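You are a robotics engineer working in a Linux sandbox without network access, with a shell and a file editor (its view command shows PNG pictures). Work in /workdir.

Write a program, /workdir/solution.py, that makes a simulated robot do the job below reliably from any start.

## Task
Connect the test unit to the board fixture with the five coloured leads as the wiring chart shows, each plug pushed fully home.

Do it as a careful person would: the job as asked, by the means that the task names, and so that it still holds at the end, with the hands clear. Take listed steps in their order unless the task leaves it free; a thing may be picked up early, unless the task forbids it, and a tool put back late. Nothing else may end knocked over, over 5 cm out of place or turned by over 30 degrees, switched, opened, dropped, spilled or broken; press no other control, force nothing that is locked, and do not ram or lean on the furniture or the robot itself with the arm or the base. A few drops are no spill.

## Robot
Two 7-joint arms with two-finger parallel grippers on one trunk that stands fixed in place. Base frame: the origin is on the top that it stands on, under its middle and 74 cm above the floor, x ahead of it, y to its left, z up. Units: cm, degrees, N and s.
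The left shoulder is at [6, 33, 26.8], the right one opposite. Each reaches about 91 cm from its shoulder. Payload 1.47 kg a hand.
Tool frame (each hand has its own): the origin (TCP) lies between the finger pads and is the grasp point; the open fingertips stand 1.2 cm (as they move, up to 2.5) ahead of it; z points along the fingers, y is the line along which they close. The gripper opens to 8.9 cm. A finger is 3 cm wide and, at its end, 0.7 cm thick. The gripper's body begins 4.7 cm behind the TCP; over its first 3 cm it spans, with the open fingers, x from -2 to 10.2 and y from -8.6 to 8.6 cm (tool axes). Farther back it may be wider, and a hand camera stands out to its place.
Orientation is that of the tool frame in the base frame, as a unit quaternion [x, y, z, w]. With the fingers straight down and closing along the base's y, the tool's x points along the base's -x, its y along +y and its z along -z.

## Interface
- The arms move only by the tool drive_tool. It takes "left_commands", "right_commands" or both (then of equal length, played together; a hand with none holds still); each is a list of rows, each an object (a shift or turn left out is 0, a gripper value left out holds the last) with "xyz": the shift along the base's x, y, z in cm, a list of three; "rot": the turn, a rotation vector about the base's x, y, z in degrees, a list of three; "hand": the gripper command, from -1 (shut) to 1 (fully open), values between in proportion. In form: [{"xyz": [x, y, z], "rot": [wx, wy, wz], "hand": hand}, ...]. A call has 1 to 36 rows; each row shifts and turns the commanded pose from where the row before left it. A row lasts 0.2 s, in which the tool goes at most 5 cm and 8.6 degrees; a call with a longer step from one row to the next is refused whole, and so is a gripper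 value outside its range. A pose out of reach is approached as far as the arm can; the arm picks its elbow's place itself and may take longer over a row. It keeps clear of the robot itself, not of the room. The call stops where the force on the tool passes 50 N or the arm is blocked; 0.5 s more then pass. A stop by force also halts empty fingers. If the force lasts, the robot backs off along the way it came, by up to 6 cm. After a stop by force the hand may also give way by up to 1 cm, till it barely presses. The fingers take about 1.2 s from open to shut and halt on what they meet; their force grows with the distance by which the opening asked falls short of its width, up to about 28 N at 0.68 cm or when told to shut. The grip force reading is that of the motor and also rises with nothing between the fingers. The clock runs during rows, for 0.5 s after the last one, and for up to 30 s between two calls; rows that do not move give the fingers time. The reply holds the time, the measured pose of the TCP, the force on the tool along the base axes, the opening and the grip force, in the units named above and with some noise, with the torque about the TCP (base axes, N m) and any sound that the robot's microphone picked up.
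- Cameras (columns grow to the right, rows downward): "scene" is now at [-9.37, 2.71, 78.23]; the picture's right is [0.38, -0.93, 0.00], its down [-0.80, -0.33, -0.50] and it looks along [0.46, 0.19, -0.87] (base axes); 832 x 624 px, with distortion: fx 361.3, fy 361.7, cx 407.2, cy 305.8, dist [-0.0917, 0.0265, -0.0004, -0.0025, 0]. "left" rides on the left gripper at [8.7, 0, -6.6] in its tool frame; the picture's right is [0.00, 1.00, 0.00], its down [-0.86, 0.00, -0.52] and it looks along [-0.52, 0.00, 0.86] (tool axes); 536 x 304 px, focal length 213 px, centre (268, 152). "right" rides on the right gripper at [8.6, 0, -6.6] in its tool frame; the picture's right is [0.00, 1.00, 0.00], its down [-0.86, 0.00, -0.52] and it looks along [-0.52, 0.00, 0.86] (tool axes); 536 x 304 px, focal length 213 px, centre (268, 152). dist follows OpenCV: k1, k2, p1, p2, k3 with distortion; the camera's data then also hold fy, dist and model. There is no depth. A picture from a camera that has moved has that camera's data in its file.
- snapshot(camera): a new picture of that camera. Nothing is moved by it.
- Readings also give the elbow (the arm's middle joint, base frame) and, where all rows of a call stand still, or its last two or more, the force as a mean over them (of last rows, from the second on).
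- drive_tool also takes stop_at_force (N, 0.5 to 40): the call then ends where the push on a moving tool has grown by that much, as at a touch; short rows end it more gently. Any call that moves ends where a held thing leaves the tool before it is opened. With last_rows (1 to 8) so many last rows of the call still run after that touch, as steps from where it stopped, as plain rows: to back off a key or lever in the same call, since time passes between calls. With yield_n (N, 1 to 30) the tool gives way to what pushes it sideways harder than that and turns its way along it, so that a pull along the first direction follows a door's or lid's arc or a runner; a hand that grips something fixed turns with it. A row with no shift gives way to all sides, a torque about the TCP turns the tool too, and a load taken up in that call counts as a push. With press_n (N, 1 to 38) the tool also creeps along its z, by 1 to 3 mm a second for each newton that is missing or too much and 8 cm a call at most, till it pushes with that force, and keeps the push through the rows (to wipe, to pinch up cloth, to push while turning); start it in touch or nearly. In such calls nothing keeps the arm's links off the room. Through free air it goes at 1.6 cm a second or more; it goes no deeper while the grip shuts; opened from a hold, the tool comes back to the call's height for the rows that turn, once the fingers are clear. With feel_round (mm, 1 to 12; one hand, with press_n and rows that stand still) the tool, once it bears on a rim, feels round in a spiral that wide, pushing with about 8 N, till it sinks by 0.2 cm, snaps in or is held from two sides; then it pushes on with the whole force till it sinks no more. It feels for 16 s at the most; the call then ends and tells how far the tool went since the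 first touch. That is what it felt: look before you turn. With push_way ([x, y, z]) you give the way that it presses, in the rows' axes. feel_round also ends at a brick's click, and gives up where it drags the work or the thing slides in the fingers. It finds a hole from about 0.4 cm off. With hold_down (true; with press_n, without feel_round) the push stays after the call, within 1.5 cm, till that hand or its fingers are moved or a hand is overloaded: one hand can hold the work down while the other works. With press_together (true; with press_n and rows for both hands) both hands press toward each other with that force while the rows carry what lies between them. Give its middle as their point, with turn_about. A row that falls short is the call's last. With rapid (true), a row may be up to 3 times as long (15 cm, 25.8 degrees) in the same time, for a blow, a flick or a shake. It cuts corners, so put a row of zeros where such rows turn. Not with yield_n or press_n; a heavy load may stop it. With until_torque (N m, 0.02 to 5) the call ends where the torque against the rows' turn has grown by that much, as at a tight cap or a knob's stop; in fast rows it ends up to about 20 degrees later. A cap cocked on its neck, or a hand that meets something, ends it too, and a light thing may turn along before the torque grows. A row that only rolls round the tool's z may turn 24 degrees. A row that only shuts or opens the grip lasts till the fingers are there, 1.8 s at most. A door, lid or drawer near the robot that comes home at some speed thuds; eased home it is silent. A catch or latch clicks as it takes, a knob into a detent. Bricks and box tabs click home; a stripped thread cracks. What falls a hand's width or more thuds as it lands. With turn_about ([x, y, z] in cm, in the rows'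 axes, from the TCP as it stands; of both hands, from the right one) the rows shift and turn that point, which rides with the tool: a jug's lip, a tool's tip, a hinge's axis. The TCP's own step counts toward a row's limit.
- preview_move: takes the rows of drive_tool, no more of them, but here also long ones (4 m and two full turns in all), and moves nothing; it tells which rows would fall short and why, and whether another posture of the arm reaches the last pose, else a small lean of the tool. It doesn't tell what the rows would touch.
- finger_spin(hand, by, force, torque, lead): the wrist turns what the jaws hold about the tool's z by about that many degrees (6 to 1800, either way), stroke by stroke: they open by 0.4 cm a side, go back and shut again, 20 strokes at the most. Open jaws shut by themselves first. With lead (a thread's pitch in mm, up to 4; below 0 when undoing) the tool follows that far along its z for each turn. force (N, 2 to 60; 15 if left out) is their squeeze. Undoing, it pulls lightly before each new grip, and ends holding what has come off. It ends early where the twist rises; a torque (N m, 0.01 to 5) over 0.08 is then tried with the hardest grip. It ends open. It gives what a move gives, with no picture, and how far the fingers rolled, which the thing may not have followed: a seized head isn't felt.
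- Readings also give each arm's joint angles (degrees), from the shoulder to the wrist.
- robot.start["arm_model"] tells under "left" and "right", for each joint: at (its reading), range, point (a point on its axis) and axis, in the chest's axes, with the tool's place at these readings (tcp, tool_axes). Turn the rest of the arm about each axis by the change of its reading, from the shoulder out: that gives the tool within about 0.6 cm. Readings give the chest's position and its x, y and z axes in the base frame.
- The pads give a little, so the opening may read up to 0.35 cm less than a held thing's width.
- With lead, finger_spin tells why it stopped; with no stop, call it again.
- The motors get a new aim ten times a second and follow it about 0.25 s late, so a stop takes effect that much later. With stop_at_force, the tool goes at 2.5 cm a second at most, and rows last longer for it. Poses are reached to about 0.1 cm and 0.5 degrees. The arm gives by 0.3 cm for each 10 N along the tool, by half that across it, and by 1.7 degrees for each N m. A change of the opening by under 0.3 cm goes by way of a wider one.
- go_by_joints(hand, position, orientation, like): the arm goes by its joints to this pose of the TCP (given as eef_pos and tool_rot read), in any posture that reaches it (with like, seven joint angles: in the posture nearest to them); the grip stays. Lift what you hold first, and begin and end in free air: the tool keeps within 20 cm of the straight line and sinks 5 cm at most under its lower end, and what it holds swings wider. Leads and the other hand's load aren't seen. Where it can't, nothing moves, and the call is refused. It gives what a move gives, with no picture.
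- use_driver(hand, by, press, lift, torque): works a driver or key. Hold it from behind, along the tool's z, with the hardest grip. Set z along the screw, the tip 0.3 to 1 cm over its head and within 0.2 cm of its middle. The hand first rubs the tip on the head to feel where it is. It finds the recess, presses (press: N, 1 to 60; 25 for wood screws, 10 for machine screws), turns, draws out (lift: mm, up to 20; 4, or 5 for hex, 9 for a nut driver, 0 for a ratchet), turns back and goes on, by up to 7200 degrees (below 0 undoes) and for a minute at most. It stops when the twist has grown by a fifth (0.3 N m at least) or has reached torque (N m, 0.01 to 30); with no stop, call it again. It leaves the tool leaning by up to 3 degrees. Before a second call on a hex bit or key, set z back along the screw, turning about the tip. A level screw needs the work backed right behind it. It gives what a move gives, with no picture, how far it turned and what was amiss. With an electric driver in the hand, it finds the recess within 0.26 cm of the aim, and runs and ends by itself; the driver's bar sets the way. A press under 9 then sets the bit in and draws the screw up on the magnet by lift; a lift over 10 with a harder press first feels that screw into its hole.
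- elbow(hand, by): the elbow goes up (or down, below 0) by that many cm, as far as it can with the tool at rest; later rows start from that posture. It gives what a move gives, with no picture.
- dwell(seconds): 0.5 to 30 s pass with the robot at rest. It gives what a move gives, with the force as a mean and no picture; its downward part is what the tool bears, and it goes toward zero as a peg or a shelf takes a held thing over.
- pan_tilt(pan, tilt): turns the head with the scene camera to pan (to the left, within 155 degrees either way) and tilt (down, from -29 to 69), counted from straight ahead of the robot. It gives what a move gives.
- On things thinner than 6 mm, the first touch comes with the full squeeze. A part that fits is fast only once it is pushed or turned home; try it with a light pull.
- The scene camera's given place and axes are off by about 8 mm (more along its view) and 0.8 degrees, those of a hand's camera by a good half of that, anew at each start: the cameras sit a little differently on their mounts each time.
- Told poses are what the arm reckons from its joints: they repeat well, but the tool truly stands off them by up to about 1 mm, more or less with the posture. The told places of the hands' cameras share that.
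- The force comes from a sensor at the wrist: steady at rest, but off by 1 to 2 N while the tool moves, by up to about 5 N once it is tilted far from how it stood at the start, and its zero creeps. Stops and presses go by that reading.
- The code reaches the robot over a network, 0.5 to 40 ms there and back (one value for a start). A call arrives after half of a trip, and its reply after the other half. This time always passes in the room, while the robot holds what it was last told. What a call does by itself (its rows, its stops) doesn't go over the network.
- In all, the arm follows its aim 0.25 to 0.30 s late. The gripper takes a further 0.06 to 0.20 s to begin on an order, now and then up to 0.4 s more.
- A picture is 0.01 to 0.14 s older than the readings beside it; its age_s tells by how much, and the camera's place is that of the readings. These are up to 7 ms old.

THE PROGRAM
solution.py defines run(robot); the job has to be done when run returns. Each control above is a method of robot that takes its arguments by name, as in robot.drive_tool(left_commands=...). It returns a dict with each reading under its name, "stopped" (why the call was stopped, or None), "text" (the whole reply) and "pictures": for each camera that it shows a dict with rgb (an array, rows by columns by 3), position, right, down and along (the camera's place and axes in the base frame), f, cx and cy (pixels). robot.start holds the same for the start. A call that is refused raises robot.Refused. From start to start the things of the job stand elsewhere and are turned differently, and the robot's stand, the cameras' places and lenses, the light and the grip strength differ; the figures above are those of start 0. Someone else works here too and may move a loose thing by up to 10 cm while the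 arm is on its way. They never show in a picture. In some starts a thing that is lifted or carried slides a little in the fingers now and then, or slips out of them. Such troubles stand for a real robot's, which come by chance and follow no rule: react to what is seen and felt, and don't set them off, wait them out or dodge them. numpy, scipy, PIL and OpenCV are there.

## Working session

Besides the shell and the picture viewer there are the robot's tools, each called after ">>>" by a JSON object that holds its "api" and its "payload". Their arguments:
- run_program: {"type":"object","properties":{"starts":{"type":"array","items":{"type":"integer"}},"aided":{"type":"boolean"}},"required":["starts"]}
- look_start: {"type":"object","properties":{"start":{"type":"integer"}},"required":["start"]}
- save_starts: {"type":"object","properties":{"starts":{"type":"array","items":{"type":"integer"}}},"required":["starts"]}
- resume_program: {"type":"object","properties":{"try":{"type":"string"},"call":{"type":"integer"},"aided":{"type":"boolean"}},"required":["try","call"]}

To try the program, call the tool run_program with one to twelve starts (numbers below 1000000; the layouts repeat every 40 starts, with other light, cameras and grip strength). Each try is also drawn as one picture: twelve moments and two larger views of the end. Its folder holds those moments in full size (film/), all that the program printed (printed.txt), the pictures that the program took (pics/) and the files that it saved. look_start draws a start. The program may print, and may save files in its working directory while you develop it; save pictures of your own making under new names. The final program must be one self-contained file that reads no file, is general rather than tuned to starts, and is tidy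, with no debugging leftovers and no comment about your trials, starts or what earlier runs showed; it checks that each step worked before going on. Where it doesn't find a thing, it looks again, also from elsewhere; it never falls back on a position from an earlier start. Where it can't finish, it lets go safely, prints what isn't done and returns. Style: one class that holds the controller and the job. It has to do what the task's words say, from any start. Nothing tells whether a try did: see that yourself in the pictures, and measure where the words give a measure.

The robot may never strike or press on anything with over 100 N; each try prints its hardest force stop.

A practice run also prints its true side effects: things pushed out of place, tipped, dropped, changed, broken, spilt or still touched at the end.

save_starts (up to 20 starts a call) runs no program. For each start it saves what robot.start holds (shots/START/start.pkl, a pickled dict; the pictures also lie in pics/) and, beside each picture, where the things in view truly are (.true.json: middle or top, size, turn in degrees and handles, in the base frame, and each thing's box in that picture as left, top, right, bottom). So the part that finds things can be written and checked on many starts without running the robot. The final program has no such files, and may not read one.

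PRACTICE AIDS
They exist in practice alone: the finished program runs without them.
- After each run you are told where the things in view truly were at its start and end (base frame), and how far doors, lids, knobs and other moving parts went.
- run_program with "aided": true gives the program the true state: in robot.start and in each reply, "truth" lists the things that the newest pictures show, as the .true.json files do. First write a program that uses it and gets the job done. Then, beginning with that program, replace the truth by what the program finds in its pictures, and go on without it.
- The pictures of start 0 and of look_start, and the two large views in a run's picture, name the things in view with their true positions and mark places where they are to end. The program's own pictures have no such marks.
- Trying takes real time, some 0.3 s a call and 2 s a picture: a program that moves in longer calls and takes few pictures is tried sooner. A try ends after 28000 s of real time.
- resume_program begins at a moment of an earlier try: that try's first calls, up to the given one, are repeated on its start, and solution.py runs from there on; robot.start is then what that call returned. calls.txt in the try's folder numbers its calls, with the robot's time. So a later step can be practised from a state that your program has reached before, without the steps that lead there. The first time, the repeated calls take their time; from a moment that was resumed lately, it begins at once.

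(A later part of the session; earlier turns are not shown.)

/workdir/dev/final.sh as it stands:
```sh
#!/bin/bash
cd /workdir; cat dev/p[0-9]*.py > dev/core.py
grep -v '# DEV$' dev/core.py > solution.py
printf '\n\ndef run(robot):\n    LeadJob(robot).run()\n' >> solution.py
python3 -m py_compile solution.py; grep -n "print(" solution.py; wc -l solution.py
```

>>> {"api": "run_program", "payload": {"starts": [169,176,166,175,161,163,209,160,162,164,167,173]}}

```text
start 169: the program ran to its end; ended at 609 s after 314 calls; force stops 0; side effects: none; picture: runs/023_start169/film.png
truly, at the start (base frame, cm): yellow test lead middle [45.4, 23.0, 0.3]; yellow plug middle [28.2, 6.0, 0.7], turned 90.0 degrees; yellow plug middle [62.6, 40.1, 0.7], turned 24.0 degrees; red test lead middle [33.2, 3.8, 0.3]; red plug middle [15.0, -12.0, 0.7], turned -37.0 degrees; red plug middle [51.6, 19.6, 0.7], turned 41.0 degrees; green test lead middle [42.7, 9.3, 0.3]; green plug middle [29.3, -10.9, 0.7], turned 37.0 degrees; green plug middle [56.2, 29.4, 0.7], turned 137.0 degrees; black test lead middle [33.0, 17.7, 0.4]; black plug middle [19.5, -2.3, 0.7], turned 59.0 degrees; black plug middle [45.7, 38.3, 0.7], turned 67.0 degrees; blue test lead middle [33.9, 21.6, 0.3]; blue plug middle [16.4, 4.8, 0.7], turned -10.0 degrees; blue plug middle [51.4, 38.3, 0.7], turned 25.0 degrees; wiring chart middle [36.5, 62.0, 13.3], turned 33.0 degrees
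truly, at the end (base frame, cm): yellow test lead middle [35.4, 12.0, 1.8]; yellow plug middle [19.3, 12.5, 4.0], turned -145.0 degrees; yellow plug middle [34.3, 27.5, 4.0], turned 59.0 degrees; red test lead middle [30.8, 7.8, 2.0]; red plug middle [13.9, 7.1, 4.0], turned 41.0 degrees; red plug middle [31.6, 24.8, 4.0], turned 46.0 degrees; green test lead middle [40.9, 17.2, 2.0]; green plug middle [24.7, 17.9, 4.0], turned -86.0 degrees; green plug middle [39.7, 32.8, 4.0], turned -144.0 degrees; black test lead middle [34.5, 12.5, 2.0]; black plug middle [16.6, 9.8, 4.0], turned -83.0 degrees; black plug middle [37.1, 30.1, 4.0], turned -130.0 degrees; blue test lead middle [39.4, 17.6, 1.8]; blue plug middle [22.0, 15.2, 4.0], turned -139.0 degrees; blue plug middle [42.4, 35.5, 4.0], turned -98.0 degrees; wiring chart middle [36.5, 62.0, 13.3], turned 33.0 degrees

start 176: the program ran to its end; ended at 581 s after 295 calls; force stops 0; side effects: none; picture: runs/023_start176/film.png
truly, at the start (base frame, cm): yellow test lead middle [55.4, 18.7, 0.3]; yellow plug middle [37.9, 3.1, 0.7], turned 77.0 degrees; yellow plug middle [71.0, 37.0, 0.7], turned 83.0 degrees; red test lead middle [46.7, 15.6, 0.4]; red plug middle [30.4, -2.1, 0.7], turned 168.0 degrees; red plug middle [64.4, 31.8, 0.7], turned 26.0 degrees; green test lead middle [43.0, 12.3, 0.3]; green plug middle [23.6, -2.2, 0.7], turned 179.0 degrees; green plug middle [63.6, 24.9, 0.7], turned 25.0 degrees; black test lead middle [32.2, 17.1, 0.3]; black plug middle [13.5, 1.7, 0.7], turned 21.0 degrees; black plug middle [50.8, 32.5, 0.7], turned 45.0 degrees; blue test lead middle [28.9, 21.4, 0.3]; blue plug middle [10.3, 5.9, 0.7], turned 12.0 degrees; blue plug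 middle [47.4, 37.0, 0.7], turned 43.0 degrees
truly, at the end (base frame, cm): yellow test lead middle [43.4, 19.9, 1.9]; yellow plug middle [26.4, 19.6, 4.0], turned -146.0 degrees; yellow plug middle [41.4, 34.5, 4.0], turned 178.0 degrees; red test lead middle [38.1, 15.3, 1.8]; red plug middle [21.0, 14.2, 4.0], turned -14.0 degrees; red plug middle [38.7, 31.8, 4.0], turned 0.0 degrees; green test lead middle [44.7, 22.5, 2.1]; green plug middle [31.7, 24.9, 4.0], turned -136.0 degrees; green plug middle [46.7, 39.9, 4.0], turned 157.0 degrees; black test lead middle [41.9, 20.5, 1.7]; black plug middle [23.7, 16.9, 4.0], turned -140.0 degrees; black plug middle [44.1, 37.2, 4.0], turned -162.0 degrees; blue test lead middle [45.6, 24.2, 1.8]; blue plug middle [29.1, 22.3, 4.0], turned -137.0 degrees; blue plug middle [49.4, 42.6, 4.0], turned -140.0 degrees

start 166: the program ran to its end; ended at 525 s after 279 calls; force stops 0; side effects: none; picture: runs/023_start166/film.png
truly, at the start (base frame, cm): yellow test lead middle [47.7, 13.6, 0.3]; yellow plug middle [31.3, -4.3, 0.7], turned 48.0 degrees; yellow plug middle [64.0, 31.4, 0.7], turned 38.0 degrees; red test lead middle [32.4, -2.5, 0.3]; red plug middle [12.7, -16.5, 0.7], turned 36.0 degrees; red plug middle [52.3, 11.4, 0.7], turned 9.0 degrees; green test lead middle [40.8, 30.2, 0.3]; green plug middle [27.2, 10.6, 0.7], turned 67.0 degrees; green plug middle [57.0, 48.0, 0.7], turned -155.0 degrees; black test lead middle [32.3, 10.3, 0.3]; black plug middle [15.3, -6.8, 0.7], turned 26.0 degrees; black plug middle [49.4, 27.5, 0.7], turned 51.0 degrees; blue test lead middle [35.5, 22.2, 0.3]; blue plug middle [16.8, 6.8, 0.7], turned 37.0 degrees; blue plug middle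 [54.2, 37.5, 0.7], turned 44.0 degrees; wiring chart middle [42.0, 67.2, 13.3], turned 31.0 degrees
truly, at the end (base frame, cm): yellow test lead middle [35.1, 11.4, 1.8]; yellow plug middle [19.4, 12.4, 4.0], turned 66.0 degrees; yellow plug middle [34.3, 27.5, 4.0], turned 76.0 degrees; red test lead middle [30.8, 7.9, 2.1]; red plug middle [13.9, 7.1, 4.0], turned -32.0 degrees; red plug middle [31.6, 24.8, 4.0], turned -150.0 degrees; green test lead middle [41.9, 19.4, 1.9]; green plug middle [24.7, 17.9, 4.0], turned 45.0 degrees; green plug middle [39.7, 32.9, 4.0], turned 84.0 degrees; black test lead middle [34.4, 12.5, 1.9]; black plug middle [16.6, 9.8, 4.0], turned 34.0 degrees; black plug middle [37.0, 30.2, 4.0], turned 32.0 degrees; blue test lead middle [39.7, 17.7, 1.9]; blue plug middle [22.0, 15.2, 4.0], turned 32.0 degrees; blue plug middle [42.4, 35.5, 4.0], turned -101.0 degrees

start 175: the program ran to its end; ended at 662 s after 333 calls; force stops 0; side effects: none; picture: runs/023_start175/film.png
truly, at the start (base frame, cm): yellow test lead middle [44.1, 6.2, 0.3]; yellow plug middle [25.5, -9.3, 0.7], turned 83.0 degrees; yellow plug middle [62.6, 21.7, 0.7], turned 23.0 degrees; red test lead middle [35.3, 6.7, 0.3]; red plug middle [16.3, -8.3, 0.7], turned 33.0 degrees; red plug middle [54.3, 21.7, 0.7], turned -2.0 degrees; green test lead middle [42.0, 24.3, 0.3]; green plug middle [21.9, 11.0, 0.7], turned -109.0 degrees; green plug middle [61.7, 38.3, 0.7], turned 23.0 degrees; black test lead middle [26.8, 11.6, 0.3]; black plug middle [8.4, -4.0, 0.7], turned -7.0 degrees; black plug middle [44.2, 28.4, 0.7], turned 50.0 degrees; blue test lead middle [34.4, 21.5, 0.5]; blue plug middle [16.8, 4.9,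 0.9], turned -42.0 degrees; blue plug middle [52.4, 37.3, 0.7], turned 104.0 degrees; wiring chart middle [40.6, 72.0, 13.3], turned 21.0 degrees
truly, at the end (base frame, cm): yellow test lead middle [34.9, 11.2, 1.9]; yellow plug middle [19.3, 12.5, 4.0], turned 35.0 degrees; yellow plug middle [34.4, 27.4, 4.0], turned -174.0 degrees; red test lead middle [30.8, 7.9, 1.8]; red plug middle [13.9, 7.1, 4.0], turned 44.0 degrees; red plug middle [31.7, 24.7, 4.0], turned 31.0 degrees; green test lead middle [41.7, 19.4, 1.7]; green plug middle [24.7, 17.9, 4.0], turned -173.0 degrees; green plug middle [39.7, 32.9, 4.0], turned 177.0 degrees; black test lead middle [34.5, 12.7, 1.8]; black plug middle [16.6, 9.8, 4.0], turned -83.0 degrees; black plug middle [37.0, 30.2, 4.0], turned -130.0 degrees; blue test lead middle [39.6, 17.7, 1.9]; blue plug middle [22.0, 15.2, 4.0], turned -142.0 degrees; blue plug middle [42.4, 35.5, 4.0], turned 147.0 degrees

start 161: the program ran to its end; ended at 497 s after 259 calls; force stops 0; side effects: none; picture: runs/023_start161/film.png
truly, at the start (base frame, cm): yellow test lead middle [47.6, 9.2, 0.3]; yellow plug middle [29.4, -5.0, 0.7], turned 71.0 degrees; yellow plug middle [65.0, 24.9, 0.7], turned 61.0 degrees; red test lead middle [40.6, 6.3, 0.4]; red plug middle [20.6, -7.2, 0.7], turned -10.0 degrees; red plug middle [60.6, 19.7, 0.7], turned 77.0 degrees; green test lead middle [42.8, 34.4, 0.3]; green plug middle [25.6, 17.5, 0.7], turned 14.0 degrees; green plug middle [60.6, 50.7, 0.7], turned -16.0 degrees; black test lead middle [35.7, 21.8, 0.3]; black plug middle [15.0, 9.2, 0.7], turned -9.0 degrees; black plug middle [55.7, 35.2, 0.7], turned 55.0 degrees; blue test lead middle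 [42.9, 29.3, 0.5]; blue plug middle [27.4, 11.5, 0.7], turned -85.0 degrees; blue plug middle [54.4, 50.3, 0.7], turned 50.0 degrees; wiring chart middle [50.4, 79.0, 13.3], turned 32.0 degrees
truly, at the end (base frame, cm): yellow test lead middle [42.1, 18.4, 1.9]; yellow plug middle [26.4, 19.6, 4.0], turned -110.0 degrees; yellow plug middle [41.4, 34.5, 4.0], turned 41.0 degrees; red test lead middle [37.8, 15.0, 1.8]; red plug middle [21.0, 14.2, 4.0], turned -34.0 degrees; red plug middle [38.7, 31.9, 4.0], turned -142.0 degrees; green test lead middle [48.8, 26.1, 1.7]; green plug middle [31.8, 24.9, 4.0], turned -134.0 degrees; green plug middle [46.8, 39.9, 4.0], turned 169.0 degrees; black test lead middle [41.4, 19.4, 1.8]; black plug middle [23.7, 16.9, 4.0], turned -135.0 degrees; black plug middle [44.1, 37.2, 4.0], turned -95.0 degrees; blue test lead middle [46.7, 24.8, 1.8]; blue plug middle [29.1, 22.3, 4.0], turned -116.0 degrees; blue plug middle [49.4, 42.6, 4.0], turned -135.0 degrees

start 163: the program ran to its end; ended at 493 s after 259 calls; force stops 0; side effects: none; picture: runs/023_start163/film.png
truly, at the start (base frame, cm): yellow test lead middle [42.6, 2.2, 0.3]; yellow plug middle [26.2, -15.6, 0.7], turned 93.0 degrees; yellow plug middle [58.9, 20.1, 0.7], turned 26.0 degrees; red test lead middle [32.8, -0.5, 0.3]; red plug middle [19.7, -20.5, 0.7], turned 139.0 degrees; red plug middle [47.5, 18.5, 0.7], turned 43.0 degrees; green test lead middle [41.2, 9.9, 0.4]; green plug middle [26.3, -9.0, 0.7], turned 51.0 degrees; green plug middle [56.0, 28.8, 0.7], turned 94.0 degrees; black test lead middle [23.8, 7.3, 0.3]; black plug middle [6.6, -9.7, 0.7], turned 26.0 degrees; black plug middle [41.0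, 24.4, 0.7], turned 50.0 degrees; blue test lead middle [29.2, 14.7, 0.3]; blue plug middle [11.7, -2.1, 0.7], turned 16.0 degrees; blue plug middle [46.6, 31.5, 0.7], turned 47.0 degrees
truly, at the end (base frame, cm): yellow test lead middle [35.0, 11.3, 1.9]; yellow plug middle [19.3, 12.5, 4.0], turned -121.0 degrees; yellow plug middle [34.3, 27.5, 4.0], turned 52.0 degrees; red test lead middle [30.9, 8.1, 1.9]; red plug middle [13.9, 7.1, 4.0], turned 40.0 degrees; red plug middle [31.6, 24.8, 4.0], turned 38.0 degrees; green test lead middle [41.1, 17.5, 1.9]; green plug middle [24.7, 17.9, 4.0], turned -144.0 degrees; green plug middle [39.7, 32.9, 4.0], turned 72.0 degrees; black test lead middle [34.5, 12.5, 1.9]; black plug middle [16.6, 9.8, 4.0], turned -66.0 degrees; black plug middle [37.1, 30.1, 4.0], turned 42.0 degrees; blue test lead middle [39.6, 17.8, 1.8]; blue plug middle [22.0, 15.2, 4.0], turned -140.0 degrees; blue plug middle [42.4, 35.5, 4.0], turned -151.0 degrees

start 209: the program ran to its end; ended at 601 s after 315 calls; force stops 0; side effects: none; picture: runs/023_start209/film.png
truly, at the start (base frame, cm): yellow test lead middle [45.4, 23.0, 0.3]; yellow plug middle [28.2, 6.0, 0.7], turned 90.0 degrees; yellow plug middle [62.6, 40.1, 0.7], turned 24.0 degrees; red test lead middle [33.2, 3.8, 0.3]; red plug middle [15.0, -12.0, 0.7], turned -37.0 degrees; red plug middle [51.6, 19.6, 0.7], turned 41.0 degrees; green test lead middle [42.7, 9.3, 0.3]; green plug middle [29.3, -10.9, 0.7], turned 37.0 degrees; green plug middle [56.2, 29.4, 0.7], turned 137.0 degrees; black test lead middle [33.0, 17.7, 0.4]; black plug middle [19.5, -2.3, 0.7], turned 59.0 degrees; black plug middle [45.7, 38.3, 0.7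], turned 67.0 degrees; blue test lead middle [33.9, 21.6, 0.3]; blue plug middle [16.4, 4.8, 0.7], turned -10.0 degrees; blue plug middle [51.4, 38.3, 0.7], turned 25.0 degrees; wiring chart middle [36.5, 62.0, 13.3], turned 33.0 degrees
truly, at the end (base frame, cm): yellow test lead middle [35.3, 11.9, 1.8]; yellow plug middle [19.3, 12.5, 4.0], turned -149.0 degrees; yellow plug middle [34.3, 27.5, 4.0], turned 75.0 degrees; red test lead middle [30.7, 7.7, 2.0]; red plug middle [13.9, 7.1, 4.0], turned 43.0 degrees; red plug middle [31.7, 24.8, 4.0], turned -20.0 degrees; green test lead middle [40.7, 17.0, 1.9]; green plug middle [24.7, 17.9, 4.0], turned -131.0 degrees; green plug middle [39.7, 32.9, 4.0], turned 169.0 degrees; black test lead middle [33.4, 12.0, 1.9]; black plug middle [16.6, 9.8, 4.0], turned -135.0 degrees; black plug middle [37.0, 30.2, 4.0], turned 65.0 degrees; blue test lead middle [39.6, 17.9, 1.6]; blue plug middle [22.0, 15.2, 4.0], turned -138.0 degrees; blue plug middle [42.4, 35.5, 4.0], turned -1.0 degrees; wiring chart middle [36.5, 62.0, 13.3], turned 33.0 degrees

start 160: the program ran to its end; ended at 527 s after 272 calls; force stops 0; side effects: none; picture: runs/023_start160/film.png
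truly, at the start (base frame, cm): yellow test lead middle [55.5, 23.8, 0.4]; yellow plug middle [41.7, 4.3, 0.7], turned 128.0 degrees; yellow plug middle [68.1, 44.3, 0.7], turned 60.0 degrees; red test lead middle [45.9, 12.0, 0.3]; red plug middle [30.0, -6.1, 0.7], turned 46.0 degrees; red plug middle [62.2, 29.8, 0.7], turned 31.0 degrees; green test lead middle [28.2, 21.0, 0.3]; green plug middle [9.6, 5.5, 0.7], turned 41.0 degrees; green plug middle [47.1, 36.0, 0.7], turned 33.0 degrees; black test lead middle [40.4, 33.0, 0.4]; black plug middle [25.4, 14.3, 0.7], turned 61.0 degrees; black plug middle [57.3, 50.2, 0.7], turned 39.0 degrees; blue test lead middle [37.9, 11.0, 0.3]; blue plug middle [23.1, -8.2, 0.7], turned 25.0 degrees; blue plug middle [52.7, 30.2, 0.7], turned 55.0 degrees; wiring chart middle [50.5, 78.4, 13.3], turned 29.0 degrees
truly, at the end (base frame, cm): yellow test lead middle [42.2, 18.6, 1.8]; yellow plug middle [26.4, 19.6, 4.0], turned -134.0 degrees; yellow plug middle [41.4, 34.6, 4.0], turned 161.0 degrees; red test lead middle [38.0, 15.1, 2.1]; red plug middle [21.0, 14.2, 4.0], turned -100.0 degrees; red plug middle [38.7, 31.8, 4.0], turned 7.0 degrees; green test lead middle [43.0, 23.8, 1.7]; green plug middle [31.7, 24.9, 4.0], turned -136.0 degrees; green plug middle [46.8, 39.9, 4.0], turned -125.0 degrees; black test lead middle [41.8, 23.2, 2.0]; black plug middle [23.7, 16.9, 4.0], turned 30.0 degrees; black plug middle [44.1, 37.2, 4.0], turned -129.0 degrees; blue test lead middle [46.7, 24.8, 1.9]; blue plug middle [29.1, 22.3, 4.0], turned -105.0 degrees; blue plug middle [49.5, 42.6, 4.0], turned -121.0 degrees

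start 162: the program ran to its end; ended at 543 s after 289 calls; force stops 0; side effects: none; picture: runs/023_start162/film.png
truly, at the start (base frame, cm): yellow test lead middle [44.8, 26.6, 0.3]; yellow plug middle [24.0, 14.2, 0.7], turned 30.0 degrees; yellow plug middle [65.5, 39.2, 0.7], turned -45.0 degrees; red test lead middle [34.6, 6.1, 0.4]; red plug middle [18.7, -11.8, 0.7], turned -9.0 degrees; red plug middle [53.0, 21.7, 0.7], turned -178.0 degrees; green test lead middle [38.7, 9.3, 0.3]; green plug middle [24.6, -10.3, 0.7], turned 70.0 degrees; green plug middle [53.2, 28.7, 0.7], turned 65.0 degrees; black test lead middle [33.3, 11.9, 0.3]; black plug middle [18.1, -7.0, 0.7], turned -73.0 degrees; black plug middle [47.8, 31.3, 0.7], turned 55.0 degrees; blue test lead middle [33.8, 23.4, 0.3]; blue plug middle [18.4, 4.8, 0.7], turned 1.0 degrees; blue plug middle [49.2, 42.1, 0.7], turned 58.0 degrees; wiring chart middle [40.9, 74.2, 13.3], turned 34.0 degrees
truly, at the end (base frame, cm): yellow test lead middle [36.4, 14.2, 1.9]; yellow plug middle [19.3, 12.5, 4.0], turned 122.0 degrees; yellow plug middle [34.3, 27.5, 4.0], turned -150.0 degrees; red test lead middle [30.9, 8.1, 1.8]; red plug middle [14.0, 7.1, 4.0], turned -89.0 degrees; red plug middle [31.6, 24.8, 4.0], turned 27.0 degrees; green test lead middle [39.3, 15.9, 2.0]; green plug middle [24.7, 17.9, 4.0], turned -122.0 degrees; green plug middle [39.7, 32.8, 4.0], turned -118.0 degrees; black test lead middle [34.5, 12.6, 2.0]; black plug middle [16.6, 9.8, 4.0], turned -121.0 degrees; black plug middle [37.0, 30.2, 4.0], turned 9.0 degrees; blue test lead middle [39.4, 17.6, 1.8]; blue plug middle [22.0, 15.2, 4.0], turned -133.0 degrees; blue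 plug middle [42.4, 35.5, 4.0], turned -128.0 degrees

start 164: the program ran to its end; ended at 451 s after 241 calls; force stops 0; side effects: none; picture: runs/023_start164/film.png
truly, at the start (base frame, cm): yellow test lead middle [49.4, 16.6, 0.4]; yellow plug middle [30.9, 1.4, 0.7], turned 37.0 degrees; yellow plug middle [65.8, 34.4, 0.7], turned -51.0 degrees; red test lead middle [46.0, 7.8, 0.3]; red plug middle [27.1, -7.2, 0.7], turned 76.0 degrees; red plug middle [63.8, 24.3, 0.7], turned -92.0 degrees; green test lead middle [43.5, 11.2, 0.3]; green plug middle [32.2, -9.9, 0.7], turned 59.0 degrees; green plug middle [56.5, 31.4, 0.7], turned 49.0 degrees; black test lead middle [30.3, 9.3, 0.3]; black plug middle [15.0, -9.5, 0.7], turned -7.0 degrees; black plug middle [45.6, 28.0, 0.7], turned -56.0 degrees; blue test lead middle [37.2, 20.1, 0.3]; blue plug middle [20.5, 2.7, 0.7], turned 18.0 degrees; blue plug middle [54.1, 37.4, 0.7], turned 66.0 degrees; wiring chart middle [50.2, 71.1, 13.3], turned 31.0 degrees
truly, at the end (base frame, cm): yellow test lead middle [38.5, 14.8, 1.9]; yellow plug middle [22.9, 16.0, 4.0], turned -135.0 degrees; yellow plug middle [37.9, 31.0, 4.0], turned 87.0 degrees; red test lead middle [34.5, 11.5, 2.3]; red plug middle [17.5, 10.7, 4.0], turned -90.0 degrees; red plug middle [35.1, 28.4, 4.0], turned 38.0 degrees; green test lead middle [44.3, 20.7, 1.9]; green plug middle [28.2, 21.4, 4.0], turned -104.0 degrees; green plug middle [43.2, 36.4, 4.0], turned 1.0 degrees; black test lead middle [38.0, 16.1, 2.0]; black plug middle [20.2, 13.4, 4.0], turned -112.0 degrees; black plug middle [40.5, 33.7, 4.0], turned -109.0 degrees; blue test lead middle [43.0, 21.2, 1.8]; blue plug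 middle [25.5, 18.7, 4.0], turned -135.0 degrees; blue plug middle [46.0, 39.0, 4.0], turned -139.0 degrees

start 167: the program ran to its end; ended at 501 s after 262 calls; force stops 0; side effects: none; picture: runs/023_start167/film.png
truly, at the start (base frame, cm): yellow test lead middle [50.3, 17.1, 0.3]; yellow plug middle [33.2, -0.1, 0.7], turned 88.0 degrees; yellow plug middle [67.4, 34.2, 0.7], turned 29.0 degrees; red test lead middle [39.3, 0.7, 0.3]; red plug middle [22.2, -16.4, 0.7], turned 40.0 degrees; red plug middle [56.4, 17.9, 0.7], turned 5.0 degrees; green test lead middle [33.6, 16.7, 0.4]; green plug middle [22.4, -4.6, 0.7], turned 113.0 degrees; green plug middle [46.0, 37.4, 0.7], turned 24.0 degrees; black test lead middle [31.0, 10.5, 0.3]; black plug middle [13.4, -5.6, 0.7], turned 21.0 degrees; black plug middle [48.3, 27.2, 0.7], turned 42.0 degrees; blue test lead middle [36.7, 20.8, 0.3]; blue plug middle [18.7, 5.0, 0.7], turned 8.0 degrees; blue plug middle [54.5, 37.1, 0.7], turned 39.0 degrees; wiring chart middle [41.6, 69.7, 13.3], turned 27.0 degrees
truly, at the end (base frame, cm): yellow test lead middle [34.9, 11.3, 1.9]; yellow plug middle [19.3, 12.5, 4.0], turned -140.0 degrees; yellow plug middle [34.3, 27.5, 4.0], turned 78.0 degrees; red test lead middle [30.9, 7.9, 2.1]; red plug middle [13.9, 7.1, 4.0], turned 41.0 degrees; red plug middle [31.6, 24.8, 4.0], turned -133.0 degrees; green test lead middle [40.8, 17.3, 1.8]; green plug middle [24.7, 17.9, 4.0], turned 138.0 degrees; green plug middle [39.7, 32.8, 4.0], turned 22.0 degrees; black test lead middle [34.3, 12.4, 2.0]; black plug middle [16.6, 9.8, 4.0], turned -112.0 degrees; black plug middle [37.0, 30.2, 4.0], turned -104.0 degrees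; blue test lead middle [39.7, 17.8, 1.8]; blue plug middle [22.0, 15.2, 4.0], turned -137.0 degrees; blue plug middle [42.4, 35.5, 4.0], turned -172.0 degrees

start 173: the program ran to its end; ended at 476 s after 252 calls; force stops 0; side effects: none; picture: runs/023_start173/film.png
truly, at the start (base frame, cm): yellow test lead middle [52.8, 16.2, 0.3]; yellow plug middle [37.1, -2.2, 0.7], turned 90.0 degrees; yellow plug middle [68.4, 34.7, 0.7], turned -11.0 degrees; red test lead middle [41.3, 4.6, 0.4]; red plug middle [23.3, -11.3, 0.7], turned -5.0 degrees; red plug middle [60.5, 19.1, 0.7], turned 77.0 degrees; green test lead middle [42.8, 12.8, 0.3]; green plug middle [24.5, -3.1, 0.7], turned 31.0 degrees; green plug middle [61.0, 28.7, 0.7], turned 40.0 degrees; black test lead middle [29.6, 13.3, 0.3]; black plug middle [10.3, -1.3, 0.7], turned 88.0 degrees; black plug middle [49.5, 27.1, 0.7], turned 35.0 degrees; blue test lead middle [42.0, 19.8, 0.3]; blue plug middle [25.4, 2.1, 0.7], turned -132.0 degrees; blue plug middle [58.8, 37.1, 0.7], turned 140.0 degrees; wiring chart middle [47.6, 74.7, 13.3], turned 34.0 degrees
truly, at the end (base frame, cm): yellow test lead middle [38.5, 14.8, 1.9]; yellow plug middle [22.9, 16.0, 4.0], turned -127.0 degrees; yellow plug middle [37.9, 31.0, 4.0], turned 168.0 degrees; red test lead middle [34.3, 11.5, 1.9]; red plug middle [17.5, 10.7, 4.0], turned 35.0 degrees; red plug middle [35.2, 28.3, 4.0], turned 20.0 degrees; green test lead middle [44.1, 20.5, 1.8]; green plug middle [28.2, 21.4, 4.0], turned -136.0 degrees; green plug middle [43.2, 36.4, 4.0], turned -150.0 degrees; black test lead middle [37.8, 16.0, 1.8]; black plug middle [20.2, 13.3, 4.0], turned -130.0 degrees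; black plug middle [40.5, 33.7, 4.0], turned 159.0 degrees; blue test lead middle [43.2, 21.3, 1.9]; blue plug middle [25.5, 18.7, 4.0], turned -123.0 degrees; blue plug middle [45.9, 39.1, 4.0], turned 170.0 degrees
```

```bash
cd /workdir/dev; python3 sl.py 23 | cut -c1-200 | grep -v "snap$" | head -120
```

```text
== 160 
101 H green1 [17.7 4.3] L (0, 0, 18) NO[-0.02 -0.03 0.43] rocked True -3.2
232 H blue1 [13.2 12.4] L  put down at [8.2 15.4 3.2] put down here [10.3 13.8 3.2]
389 H yellow0 [-12.4 22.7] R  NO[0.08 0.35 0.22] rocked True 0.7
438 H yellow1 [26.9 14.6] L  NO[-0. 0.08 0.15] rocked True -3.2
END 10 526.9
(7 plain)
== 161 
51 PULL green 0 [-14.1 2.2] left [26.1 3.3] [33.9 9.5]
END 10 496.6
(10 plain)
== 162 
51 PULL yellow 0 [-7.7 3.4] left [4.7 7.2] [2.1 15.8]
205 H blue0 [-19.6 6.4] R 
285 H red1 [17.6 18.6] L  NO[-0.02 0.04 0.12] rocked True -4.3
453 H red0 [-33.1 18.1] R (0, 14, 0)
466 H red0 [-33.1 18.] L  put down at [-24.2 18.8 2.9]
END 10 542.9
(9 plain)
== 163 
179 H black1 [11. 8.2] L  NO[0.03 0.11 0.23] rocked True -4.2
293 H yellow1 [20.6 24.] L  NO[0. -0.07 0.19] rocked True -4.1 over red 0 [('yellow', 0)] over yellow 0 [('red', 0)]
336 H green1 [32.4 15.4] L  snap over red 0 [('black', 0), ('yellow', 0)] over yellow 0 [('red', 0)]
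377 ROLL red 0 [-29.2 23.7] left [-0.1 -1. 0.]
END 10 493.2
(7 plain)
== 164 
END 10 451.2
(10 plain)
== 166 
306 H yellow0 [-15.6 21.6] R  NO[-0.05 0.2 0.25] rocked True -3.0
352 H yellow1 [25.8 19.8] L  NO[0.07 0.33 0.23] rocked True -3.6
434 H red0 [-34.1 17.5] R (0, 14, 0)
447 H red0 [-34.1 17.6] L  put down at [-24.2 18.8 3.]
END 10 524.6
(8 plain)
== 167 
52 PULL green 1 [23.7 2.6] left [8.8 6.5] [10.4 12.3]
328 H red1 [17.2 23.7] L  NO[0.05 0.05 0.19] rocked True -1.7
END 10 500.5
(9 plain)
== 169 
54 PULL black 1 [24.1 1.8] left [2.5 7.9] [4.1 13.7]
90 PULL black 1 [23.1 3.5] left [17.7 8.8] [24.1 15.2]
205 H black0 [-15.6 13.] R (180, 0, 0) cu0.71/0.0 put down at [-22.4 13. 2.7]
291 H yellow0 [-10.5 12.1] R  snap over yellow 1 [('black', 1)]
330 PULL yellow 1 [27.7 13.2] left [18.8 14.3] [16. 11.6]
401 H red1 [15. 19.1] L  NO[0.02 0.25 0.21] rocked True -0.4
END 10 609.4
(8 plain)
== 173 
92 H black0 [-33.4 4.7] R (0, 0, -8)
136 H black1 [15.7 13.4] L 
303 H green1 [27.8 18.6] L  NO[0.01 0.1 0.16] rocked True -3.1
386 H yellow1 [25.6 20.8] L  NO[0.02 0.04 0.16] rocked True -3.3
END 10 475.7
(8 plain)
== 175 
51 PULL green 0 [-11.5 4.3] left [18.5 11.1] [25. 18.7]
91 H blue1 [28.2 7.] L  put down at [21.4 14.1 2.8]
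129 PULL blue 0 [-19.5 4.4] right [-10.9 7.4] [-11.5 16.7]
167 PULL blue 0 [-22.1 3.9] left [17.4 10.6] [16.4 16.5]
241 H black0 [-30.6 5.4] L (0, 0, -18) put down at [-29. 18.9 3.]
363 H red1 [18.5 19.5] L  NO[0.1 -0.09 0.2] rocked True -2.8
447 H blue1 [24.6 17.5] L  NO[0.07 0.26 0.19] rocked True -1.2
END 10 661.9
(8 plain)
== 176 
102 PULL blue 1 [22.4 0.8] left [5.5 11.6] [0.4 18.4]
183 H black1 [17.6 11.3] L  NO[-0.02 0.07 0.2] rocked True -1.5
344 H green0 [-29.5 14.7] R  snap over green 1 [('yellow', 1), ('black', 1)] over yellow 1 []
389 H red0 [-29.9 18.9] R  snap over green 1 [('yellow', 1), ('black', 1)] over yellow 1 []
429 PULL yellow 1 [25.3 21.3] left [6.1 18.9] [4.4 12.6] over yellow 1 [('green', 1)] over green 1 [('yellow', 1)]
462 ROLL yellow 1 [22.1 18.] left [-0.2 -1. 0.]
490 H green1 [22.7 19.9] L  NO[-0.02 0.31 0.27] rocked True 2.0
END 10 580.6
(6 plain)
== 209 
52 PULL black 1 [24.1 1.8] left [2.4 8.] [4.1 13.8]
124 H black1 [22.5 3.6] L (0, 0, 8)
139 H black0 [-21.2 12.4] R  snap over black 1 [('blue', 1)]
182 H yellow0 [-10.5 12.1] R  snap over black 1 [('blue', 1)] over yellow 1 [('green', 1)] over green 1 [('yellow', 1)]
223 H red1 [14.9 19.1] L  snap over black 1 [('blue', 1)] over yellow 1 [('green', 1)] over green 1 [('yellow', 1)]
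264 H green0 [-21.6 24.9] R  snap over black 1 [('blue', 1)] over yellow 1 [('green', 1), ('black', 1)] over green 1 [('yellow', 1)]
311 H red0 [-34.5 15.4] R (0, 0, 13) snap over black 1 [('blue', 1)] over yellow 1 [('black', 1), ('green', 1)] over green 1 [('black', 1), ('yellow', 1)]
389 PULL black 1 [21. 4.1] left [15.8 6.8] [14.2 14.5]
419 H black1 [18.1 10.] L  caught 0.36 1.4 over black 1 [('blue', 1)]
443 PULL black 1 [18.2 9.4] right [-11.3 14.2] [-16.3 15.]
END 10 601.1
(5 plain)
```

```bash
cd /workdir; dev/final.sh; grep -n -E "open\(|pickle|_pk|_tb|DEV|import |truth|\.json|start [0-9]" solution.py; sed -n 1,420p solution.py
```

```text
1501:            print("Stopped:", trouble)
1504:        print("Not connected: " + ", ".join(undone) if undone else "All five leads are connected as the chart shows.")
1508 solution.py
6:import collections
7:import itertools
9:import cv2
10:import numpy as np
11:from scipy import ndimage
12:from scipy.optimize import least_squares
13:from scipy.spatial.transform import Rotation
"""Connect the test unit to the board fixture with five leads, as the wiring chart shows.

Lengths are in cm, angles in degrees, forces in N. Bench coordinates are (u, n, z):
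u runs along the socket faces, n points out of them, z is up.
"""
import collections
import itertools

import cv2
import numpy as np
from scipy import ndimage
from scipy.optimize import least_squares
from scipy.spatial.transform import Rotation

HANDS = ("right", "left")
BOXES = ("test unit", "board fixture")
COLOURS = ("red", "yellow", "green", "blue", "black")
UP = np.array([0.0, 0.0, 1.0])

# The equipment.
SOCKET_PITCH, SOCKET_HEIGHT, SOCKET_RADIUS = 3.8, 4.0, 0.85
BOX_HALF_WIDTH, BOX_HEIGHT, BOX_DEPTH, BOARD_HEIGHT = 10.4, 8.3, 13.0, 12.5
BENCH_EDGE, FOOT_RADIUS = 28.3, 6.5
BODY_LENGTH, BODY_HALF, PIN_LENGTH, SLEEVE_LENGTH = 3.0, 0.65, 1.4, 1.0
CABLE_RADIUS, LEAD_LENGTH = 0.2, 46.0

# The grid on which the bench top is mapped.
MAP_STEP = 0.15
MAP_U, MAP_N = np.arange(-62, 62, MAP_STEP), np.arange(-5, 32, MAP_STEP)

# The gripper.
FULL_OPENING, TIP_AHEAD, FINGER_HALF = 8.9, 2.5, 1.5
GRASP_OPENING, GRASP_SETBACK, SAG = 2.2, 0.6, 0.12
CARRY_HEIGHT, HOVER_HEIGHT = 8.8, 12.0
PUSH_FORCE, SNAG_FORCE = 18, 10
MOST_STEPS, MOST_PULLS = 48, 4
# The upper arm leans back no further than this, so that the elbow stays off the partition.
LEAN_BACK = -36


# ---------------------------------------------------------------- geometry

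def unit(v):
    return np.asarray(v, float) / np.linalg.norm(v)


def wrap(angle):
    return (angle + 180.0) % 360.0 - 180.0


def direction(yaw):
    return np.array([np.cos(np.radians(yaw)), np.sin(np.radians(yaw)), 0.0])


def bearing(v):
    return np.degrees(np.arctan2(v[1], v[0]))


def turn(vector):
    return Rotation.from_rotvec(vector, degrees=True).as_matrix()


def turn_between(start, end):
    return Rotation.from_matrix(end @ start.T).as_rotvec(degrees=True)


def tool_axes(pose):
    """The tool's axes for a pose (x, y, z, heading, pitch, roll).

    The fingers point down and the camera, behind them, looks toward the heading.
    Pitch swings the fingertips toward the heading, roll swings them to its left.
    """
    heading, pitch, roll = pose[3:]
    return Rotation.from_euler("ZXY", [heading, roll, -pitch], degrees=True).as_matrix() * [-1, 1, -1]


def tool_pose(place, axes, near_heading):
    heading, roll, pitch = Rotation.from_matrix(axes * [-1, 1, -1]).as_euler("ZXY", degrees=True)
    return np.r_[place, near_heading + wrap(heading - near_heading), -pitch, roll]


def arm_chain(model, joints):
    """The tool's place and axes, and each joint's point and axis, in the chest's frame."""
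    rotation, shift = np.eye(3), np.zeros(3)
    points, axes = [], []
    for point, axis, change in zip(model["point"], model["axis"], joints - model["at"]):
        points.append(rotation @ point + shift)
        axes.append(rotation @ axis)
        step = cv2.Rodrigues(axis * np.radians(change))[0]
        shift = rotation @ (point - step @ point) + shift
        rotation = rotation @ step
    return rotation @ model["tcp"] + shift, rotation @ model["tool_axes"].T, np.array(points), np.array(axes)


def arm_posture(model, place, axes):
    """Joint angles for a tool pose with the elbow over the line from shoulder to wrist, or None."""
    azimuth = bearing(place - model["point"][0])
    sense = np.sign(model["axis"][0][2])
    joints = np.array([sense * azimuth, 10.0, 0.0, 100.0, 0.0, 70.0, sense * wrap(azimuth - bearing(axes[:, 0]))])
    free = [0, 1, 3, 4, 5, 6]
    for _ in range(40):
        tcp, now, points, pivots = arm_chain(model, joints)
        error = np.r_[place - tcp, 20 * np.radians(turn_between(now, axes))]
        if np.linalg.norm(error) < 0.02:
            inside = (joints > model["range"][:, 0] + 4) & (joints < model["range"][:, 1] - 4)
            return joints if inside.all() and joints[1] > LEAN_BACK else None
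        jacobian = np.hstack([np.cross(pivots, tcp - points), 20 * pivots]).T[:, free]
        step = np.degrees(np.linalg.solve(jacobian.T @ jacobian + np.eye(6), jacobian.T @ error))
        joints[free] += step * min(1.0, 25 / np.abs(step).max())
    return None


# ---------------------------------------------------------------- cameras

def corrected(picture, mount):
    """The picture with its camera shifted, turned and refocused by the seven numbers in mount."""
    told = np.stack([picture["right"], picture["down"], picture["along"]], axis=1)
    scale = 1 + mount[6] / 100
    return {"rgb": picture["rgb"], "told": picture, "at": picture["position"] + told @ mount[:3],
            "axes": told @ turn(mount[3:6]), "dist": picture.get("dist"),
            "focal": np.array([picture["f"], picture.get("fy", picture["f"])]) * scale,
            "centre": np.array([picture["cx"], picture["cy"]]) - 0.5}


def project(view, points):
    local = (np.asarray(points, float) - view["at"]) @ view["axes"]
    flat = local[..., :2] / np.maximum(local[..., 2:], 1e-3)
    if view["dist"] is not None:
        k1, k2, p1, p2, k3 = view["dist"]
        flat = np.clip(flat, -3, 3)
        x, y = flat[..., 0], flat[..., 1]
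        r2 = x * x + y * y
        radial = 1 + r2 * (k1 + r2 * (k2 + r2 * k3))
        flat = np.stack([x * radial + 2 * p1 * x * y + p2 * (r2 + 2 * x * x),
                         y * radial + p1 * (r2 + 2 * y * y) + 2 * p2 * x * y], axis=-1)
    return flat * view["focal"] + view["centre"]


def in_picture(view, pixels, margin=0):
    height, width = view["rgb"].shape[:2]
    return ((pixels >= margin) & (pixels <= np.array([width, height]) - 1 - margin)).all(axis=-1)


def slide_to_height(view, points, height):
    """Move points along their lines of sight to the given height."""
    rays = points - view["at"]
    return view["at"] + rays * ((height - view["at"][2]) / rays[..., 2:])


def plane_grid(origin, across, down, xs, ys):
    return origin + xs[None, :, None] * across + ys[:, None, None] * down


def sample(image, pixels):
    pixels = np.clip(pixels, -1e4, 1e4).astype(np.float32)
    return cv2.remap(image, pixels[..., 0], pixels[..., 1], cv2.INTER_LINEAR, borderMode=cv2.BORDER_REPLICATE)


def grey(view):
    return cv2.cvtColor(view["rgb"], cv2.COLOR_RGB2GRAY).astype(np.float32)


# ---------------------------------------------------------------- sockets

def socket_places(row):
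    """The five socket mouths of a row, given as its middle's x, y, z and the yaw of its line."""
    return row[:3] + np.outer(np.arange(-2, 3) * SOCKET_PITCH, direction(row[3]))


def socket_scores(view, middle, yaw, half_width, half_height, step):
    """How well each point of an upright plane matches a socket's dark disc. Returns points and scores."""
    rim = int(round(1.25 / step))
    wide, high = int(half_width / step) + rim, int(half_height / step) + rim
    points = plane_grid(middle, direction(yaw), UP, np.arange(-wide, wide + 1) * step,
                        np.arange(-high, high + 1) * step)
    pixels = project(view, points)
    patch = np.log(sample(grey(view), pixels) + 8)
    radius = np.hypot(*np.mgrid[-rim:rim + 1, -rim:rim + 1]) * step
    disc = np.clip((radius - SOCKET_RADIUS) / 0.2 + 0.5, 0, 1).astype(np.float32)
    scores = cv2.matchTemplate(patch, disc, cv2.TM_CCOEFF_NORMED)
    whole = ndimage.minimum_filter(in_picture(view, pixels), 2 * rim + 1)[rim:-rim, rim:-rim]
    return points[rim:-rim, rim:-rim], np.where(whole, scores, 0)


def find_rows(view, middle, yaw):
    """Rows of five sockets near an upright plane, best first."""
    points, scores = socket_scores(view, middle, yaw, 45, 10, 0.1)
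    peaks = (scores > 0.62) & (scores == ndimage.maximum_filter(scores, 15))
    spots, merit = slide_to_height(view, points[peaks], SOCKET_HEIGHT), scores[peaks]
    found = []
    for first, last in itertools.combinations(spots, 2):
        if abs(np.linalg.norm(last - first) / (4 * SOCKET_PITCH) - 1) > 0.05:
            continue
        gaps = np.linalg.norm(np.linspace(first, last, 5)[:, None] - spots, axis=2)
        if gaps.min(axis=1).max() < 0.45:
            line = yaw + (bearing(last - first) - yaw + 90) % 180 - 90
            found.append((merit[gaps.argmin(axis=1)].mean(), np.r_[(first + last) / 2, line]))
    rows = []
    for score, row in sorted(found, key=lambda item: -item[0]):
        if score > 0.72 and all(np.linalg.norm(row[:2] - other[:2]) > 1.8 * BOX_HALF_WIDTH for other in rows):
            rows.append(row)
    return rows


def socket_pixel(view, place, yaw, reach):
    """Where the socket expected at a place shows in the picture, or None if it is hidden."""
    points, scores = socket_scores(view, place, yaw, reach, reach, 0.04)
    i, j = np.unravel_index(scores.argmax(), scores.shape)
    if scores[i, j] < 0.8 or not (0 < i < scores.shape[0] - 1 and 0 < j < scores.shape[1] - 1):
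        return None
    top = scores[i - 1:i + 2, j - 1:j + 2]
    if top.min() <= 0:
        return None
    spot = points[i, j].copy()
    for line, way in ((top[:, 1], UP), (top[1], direction(yaw))):
        spot += way * 0.02 * (line[0] - line[2]) / min(line[0] - 2 * line[1] + line[2], -1e-6)
    return project(view, spot)


def adjust(sightings, mount, rows):
    """Fit a hand camera's mounting error and the socket rows to all sightings of the sockets."""
    start = np.r_[mount, np.ravel(rows)]

    def misfit(x):
        now = x[7:].reshape(-1, 4)
        places = np.array([socket_places(row) for row in now])
        errors = [(project(corrected(picture, x[:7]), places[boxes, sockets]) - pixels).ravel() / 0.3
                  for picture, boxes, sockets, pixels in sightings]
        return np.concatenate(errors + [x[:3] / 0.5, x[3:6] / 0.5, [x[6] / 0.3], (now[:, 2] - SOCKET_HEIGHT) / 0.05,
                                        (x[7:] - start[7:]) / 10])

    fit = least_squares(misfit, start, loss="soft_l1", f_scale=2.0)
    return fit.x[:7], fit.x[7:].reshape(-1, 4)


def lead_line(view):
    """The middle and the yaw of the bundle of leads in the head camera's picture, or None."""
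    points = plane_grid(np.array([-20.0, -80.0, 0.3]), np.array([0.0, 1, 0]), np.array([1.0, 0, 0]),
                        np.arange(0, 160, 0.2), np.arange(0, 120, 0.2))
    pixels = project(view, points)
    top = np.log(sample(view["rgb"], pixels).astype(np.float32) + 10)
    tint = top - top.mean(axis=2, keepdims=True)
    ground = cv2.medianBlur(np.clip(tint * 100 + 128, 0, 255).astype(np.uint8), 21)
    stands_out = np.linalg.norm(tint - (ground - 128.0) / 100, axis=2) > 0.2
    labels, _ = ndimage.label(stands_out & in_picture(view, pixels), np.ones((3, 3)))
    strands = []
    for index, box in enumerate(ndimage.find_objects(labels), 1):
        spots = points[box][labels[box] == index]
        if len(spots) < 150:
            continue
        way = np.linalg.svd(spots - spots.mean(axis=0), full_matrices=False)[2][0]
        length = np.ptp(spots @ way)
        if 25 < length < 70 and len(spots) * 0.04 < 2.2 * length and np.linalg.norm(spots.mean(axis=0)) < 65:
            strands.append((spots.mean(axis=0), way * np.sign(way @ spots.mean(axis=0)), len(spots)))
    if not strands:
        return None
    middles, ways, sizes = (np.array(column) for column in zip(*strands))
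    return np.average(middles, axis=0, weights=sizes) * [1, 1, 0], bearing(sizes @ ways)


# ---------------------------------------------------------------- leads and plugs

# Each lead's red, green and blue as multiples of the bench top's.
TINTS = np.array([[1.66, 0.50, 0.43], [1.97, 1.38, 0.34], [0.49, 0.95, 0.51], [0.50, 0.68, 1.15]])


def tip_ahead(opening):
    """How far the fingertips stand ahead of the TCP; they swing on links as they open."""
    return TIP_AHEAD - 5.5 + np.sqrt(5.5 ** 2 - (opening / 2 - 0.83) ** 2)


def finger_blocks(opening):
    """One finger as blocks (x, x, y, y, z, z) in the tool frame."""
    pad, tip = opening / 2, tip_ahead(opening)
    return [(-FINGER_HALF, FINGER_HALF, pad, pad + 0.75, tip - 1.9, tip),
            (-FINGER_HALF, FINGER_HALF, pad, pad + 1.4, tip - 3.9, tip - 1.9),
            (-1.0, 1.0, pad, pad + 2.0, tip - 4.7, tip - 3.9),
            (-1.0, 1.0, pad, pad + 2.6, tip - 5.4, tip - 4.7),
            (-1.0, 1.0, pad, pad + 3.2, tip - 6.3, tip - 5.4),
            (-1.0, 1.0, pad, pad + 3.8, tip - 7.2, tip - 6.3),
            (-1.0, 1.0, pad + 4.4, pad + 4.85, tip - 7.2, tip - 6.45)]


def block_corners(block):
    return np.array(list(itertools.product(block[0:2], block[2:4], block[4:6])))


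def hand_points(opening):
    """Points all over the fingers, the gripper's body, the camera and the motor, in the tool frame."""
    fingers = finger_blocks(opening)
    blocks = fingers + [(x0, x1, -y1, -y0, z0, z1) for x0, x1, y0, y1, z0, z1 in fingers]
    blocks += [(-1, 1, -6.25, 6.25, -7, -4.4), (-2, 3.5, -6, 6, -14, -4.7), (3.5, 10.4, -2.4, 2.4, -10, -4.7),
               (-6, -2, -3, 3, -14, -8.5)]
    edges = [[np.linspace(low, high, int((high - low) / 1.2) + 2) for low, high in np.reshape(block, (3, 2))]
             for block in blocks]
    return np.concatenate([np.stack(np.meshgrid(*edge), axis=-1).reshape(-1, 3) for edge in edges])


HAND_POINTS = hand_points(GRASP_OPENING)
TIP_POINTS = np.array(list(itertools.product(
    np.linspace(-FINGER_HALF, FINGER_HALF, 9), np.linspace(-1, 1, 11) * (GRASP_OPENING / 2 + 0.75), [TIP_AHEAD])))


def raised(pose, height):
    """The pose drawn back along the fingers until the TCP is at the given height."""
    along = tool_axes(pose)[:, 2]
    return np.r_[pose[:3] + along * (height - pose[2]) / along[2], pose[3:]]


def block_distance(points, low, high):
    beyond = np.maximum(np.array(low) - points, points - np.array(high))
    return np.linalg.norm(np.maximum(beyond, 0), axis=-1) + np.minimum(beyond.max(axis=-1), 0)


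def finger_mask(view, grow=2):
    """The pixels of a hand camera's picture that its own fingers cover."""
    mask = np.zeros(view["rgb"].shape[:2], np.uint8)
    place, axes = view["tool"]
    for block in finger_blocks(view["opening"]):
        for side in (1, -1):
            corners = project(view, place + (block_corners(block) * [1, side, 1]) @ axes.T)
            cv2.fillConvexPoly(mask, cv2.convexHull(np.round(corners).astype(np.int32)), 1)
    return cv2.dilate(mask, np.ones((2 * grow + 1,) * 2, np.uint8)) > 0


def coverage(rgb, bench_colour, scale):
    """For each of the five colours, how much of each pixel a lead of that colour covers. Scale is in pixels a cm."""
    ratio = (cv2.GaussianBlur(rgb.astype(np.float32), (0, 0), 0.5) + 4) / (bench_colour + 4).astype(np.float32)
    level = ratio.mean(axis=2)
    chroma = ratio / level[..., None] - 1
    pure = TINTS / TINTS.mean(axis=1, keepdims=True) - 1
    size = np.linalg.norm(pure, axis=1)
    share = chroma @ (pure / size[:, None]).T.astype(np.float32)
    nearest = share.argmax(axis=2)[..., None] == np.arange(4)
    tinted = np.clip((share / size - 0.2) / 0.6, 0, 1) * nearest

    def disc(size):
        return cv2.getStructuringElement(cv2.MORPH_ELLIPSE, (int(size * scale) | 1,) * 2)

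    def against_ground(size):
        ground = cv2.morphologyEx(cv2.GaussianBlur(level, (0, 0), 0.7), cv2.MORPH_CLOSE, disc(size))
        return level / np.minimum(ground, 1.1)

    # Shadows keep the bench's blue cast and are soft; black plastic is neutral, and a cable is a sharp line.
    coloured = np.clip(2 * cv2.dilate(tinted.max(axis=2).astype(np.float32), np.ones((3, 3))), 0, 1)
    warmth = cv2.GaussianBlur(chroma[..., 0] - chroma[..., 2], (0, 0), 0.5)
    plain = ((coloured < 0.1) & (np.abs(level - 1) < 0.3) & (np.abs(warmth) < 0.14)).astype(np.float32)
    window = (int(5 * scale),) * 2
    warmth -= cv2.blur(warmth * plain, window) / (cv2.blur(plain, window) + 0.02)
    shade = against_ground(3.2)
    solid = np.clip(14 * warmth + 5 * (0.6 - shade), 0, 1) * np.clip((0.9 - shade) / 0.15, 0, 1) * (1 - coloured)
    thin = np.clip((0.82 - against_ground(0.9)) / 0.2, 0, 1) * np.clip((warmth + 0.15) / 0.1, 0, 1) * (1 - coloured)
    bulky = cv2.dilate(cv2.erode((solid > 0.5).astype(np.uint8), disc(0.7)), disc(2.2))
    dark = np.maximum(solid, thin * (1 - bulky) * np.clip((0.85 - level) / 0.15, 0, 1))
    return np.concatenate([tinted.transpose(2, 0, 1), dark[None]]).astype(np.float32)


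def plug_hulls():
    """The plug's body, sleeve and first bit of cable as convex point sets: x toward the pin, from the body's middle."""
    def ring(x, radius):
        angle = np.arange(8) * np.pi / 4
        return np.stack([np.full(8, x), radius * np.cos(angle), radius * np.sin(angle)], axis=1)

    half = np.array([BODY_LENGTH / 2, BODY_HALF, BODY_HALF])
    signs = np.array(list(itertools.product((-1, 1), repeat=3)))
    body = np.concatenate([signs * (half - 0.1 * (1 - axis)) for axis in np.eye(3)])
    back, neck = -half[0], -half[0] - SLEEVE_LENGTH
    return [body, np.r_[ring(back, 0.44), ring(neck, 0.3)],
            np.r_[ring(neck, CABLE_RADIUS), ring(neck - 0.8, CABLE_RADIUS)]]


PLUG_HULLS = plug_hulls()


def plug_axes(heading, pitch=0.0):
    return Rotation.from_euler("ZY", [heading, -pitch], degrees=True).as_matrix()


def outside_outline(view, middle, axes, pixels, hulls=PLUG_HULLS):
    """How many pixels each of the given pixels lies outside a plug's outline; below 0 inside it."""
    distance = np.full(len(pixels), np.inf)
    for hull in hulls:
        corners = project(view, middle + hull @ axes.T)
        outline = corners[cv2.convexHull(corners.astype(np.float32), returnPoints=False)[:, 0]]
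        edges = np.roll(outline, -1, axis=0) - outline
        normals = edges[:, ::-1] * [1, -1] / (np.linalg.norm(edges, axis=1, keepdims=True) + 1e-9)
        distance = np.minimum(distance, (pixels @ normals.T - (outline * normals).sum(axis=1)).max(axis=1))
    return distance


def pixels_around(view, middle, axes, margin, usable):
    """The usable pixels on a plug's outline or within a margin (cm) of it."""
    reach = margin * view["focal"][0] / np.linalg.norm(middle - view["at"])
    corners = project(view, middle + np.concatenate(PLUG_HULLS) @ axes.T)
    size = np.array(usable.shape[::-1])
    low = np.clip(corners.min(axis=0) - reach, 0, size).astype(int)
    high = np.clip(corners.max(axis=0) + reach + 1, 0, size).astype(int)
    pixels = np.argwhere(usable[low[1]:high[1], low[0]:high[0]])[:, ::-1] + low
    return pixels[outside_outline(view, middle, axes, pixels) < reach]


def fit_outline(views, colour, placing, start, spread):
    """Fit placing(x) -> (middle, axes) to a plug's outline in the views. Returns x and the overlap (0 to 1)."""
    x = np.array(start, float)
    index = COLOURS.index(colour)
    for blur, margin in ((4.0, 1.0), (1.6, 0.45)):
        data = []
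        for view in views:
            others = np.delete(view["cover"], index, axis=0)[:3 if colour != "black" else 4].max(axis=0)
            pixels = pixels_around(view, *placing(x), margin, view["free"] & (others < 0.4))
            data.append((view, pixels, view["cover"][index][pixels[:, 1], pixels[:, 0]]))
        seen = np.concatenate([part[2] for part in data])
        if len(seen) < 20:
            return x, 0.0

        def drawn(y):
            middle, axes = placing(y)
            return np.concatenate([np.clip(0.5 - outside_outline(view, middle, axes, pixels) / blur, 0, 1)
                                   for view, pixels, _ in data])
```

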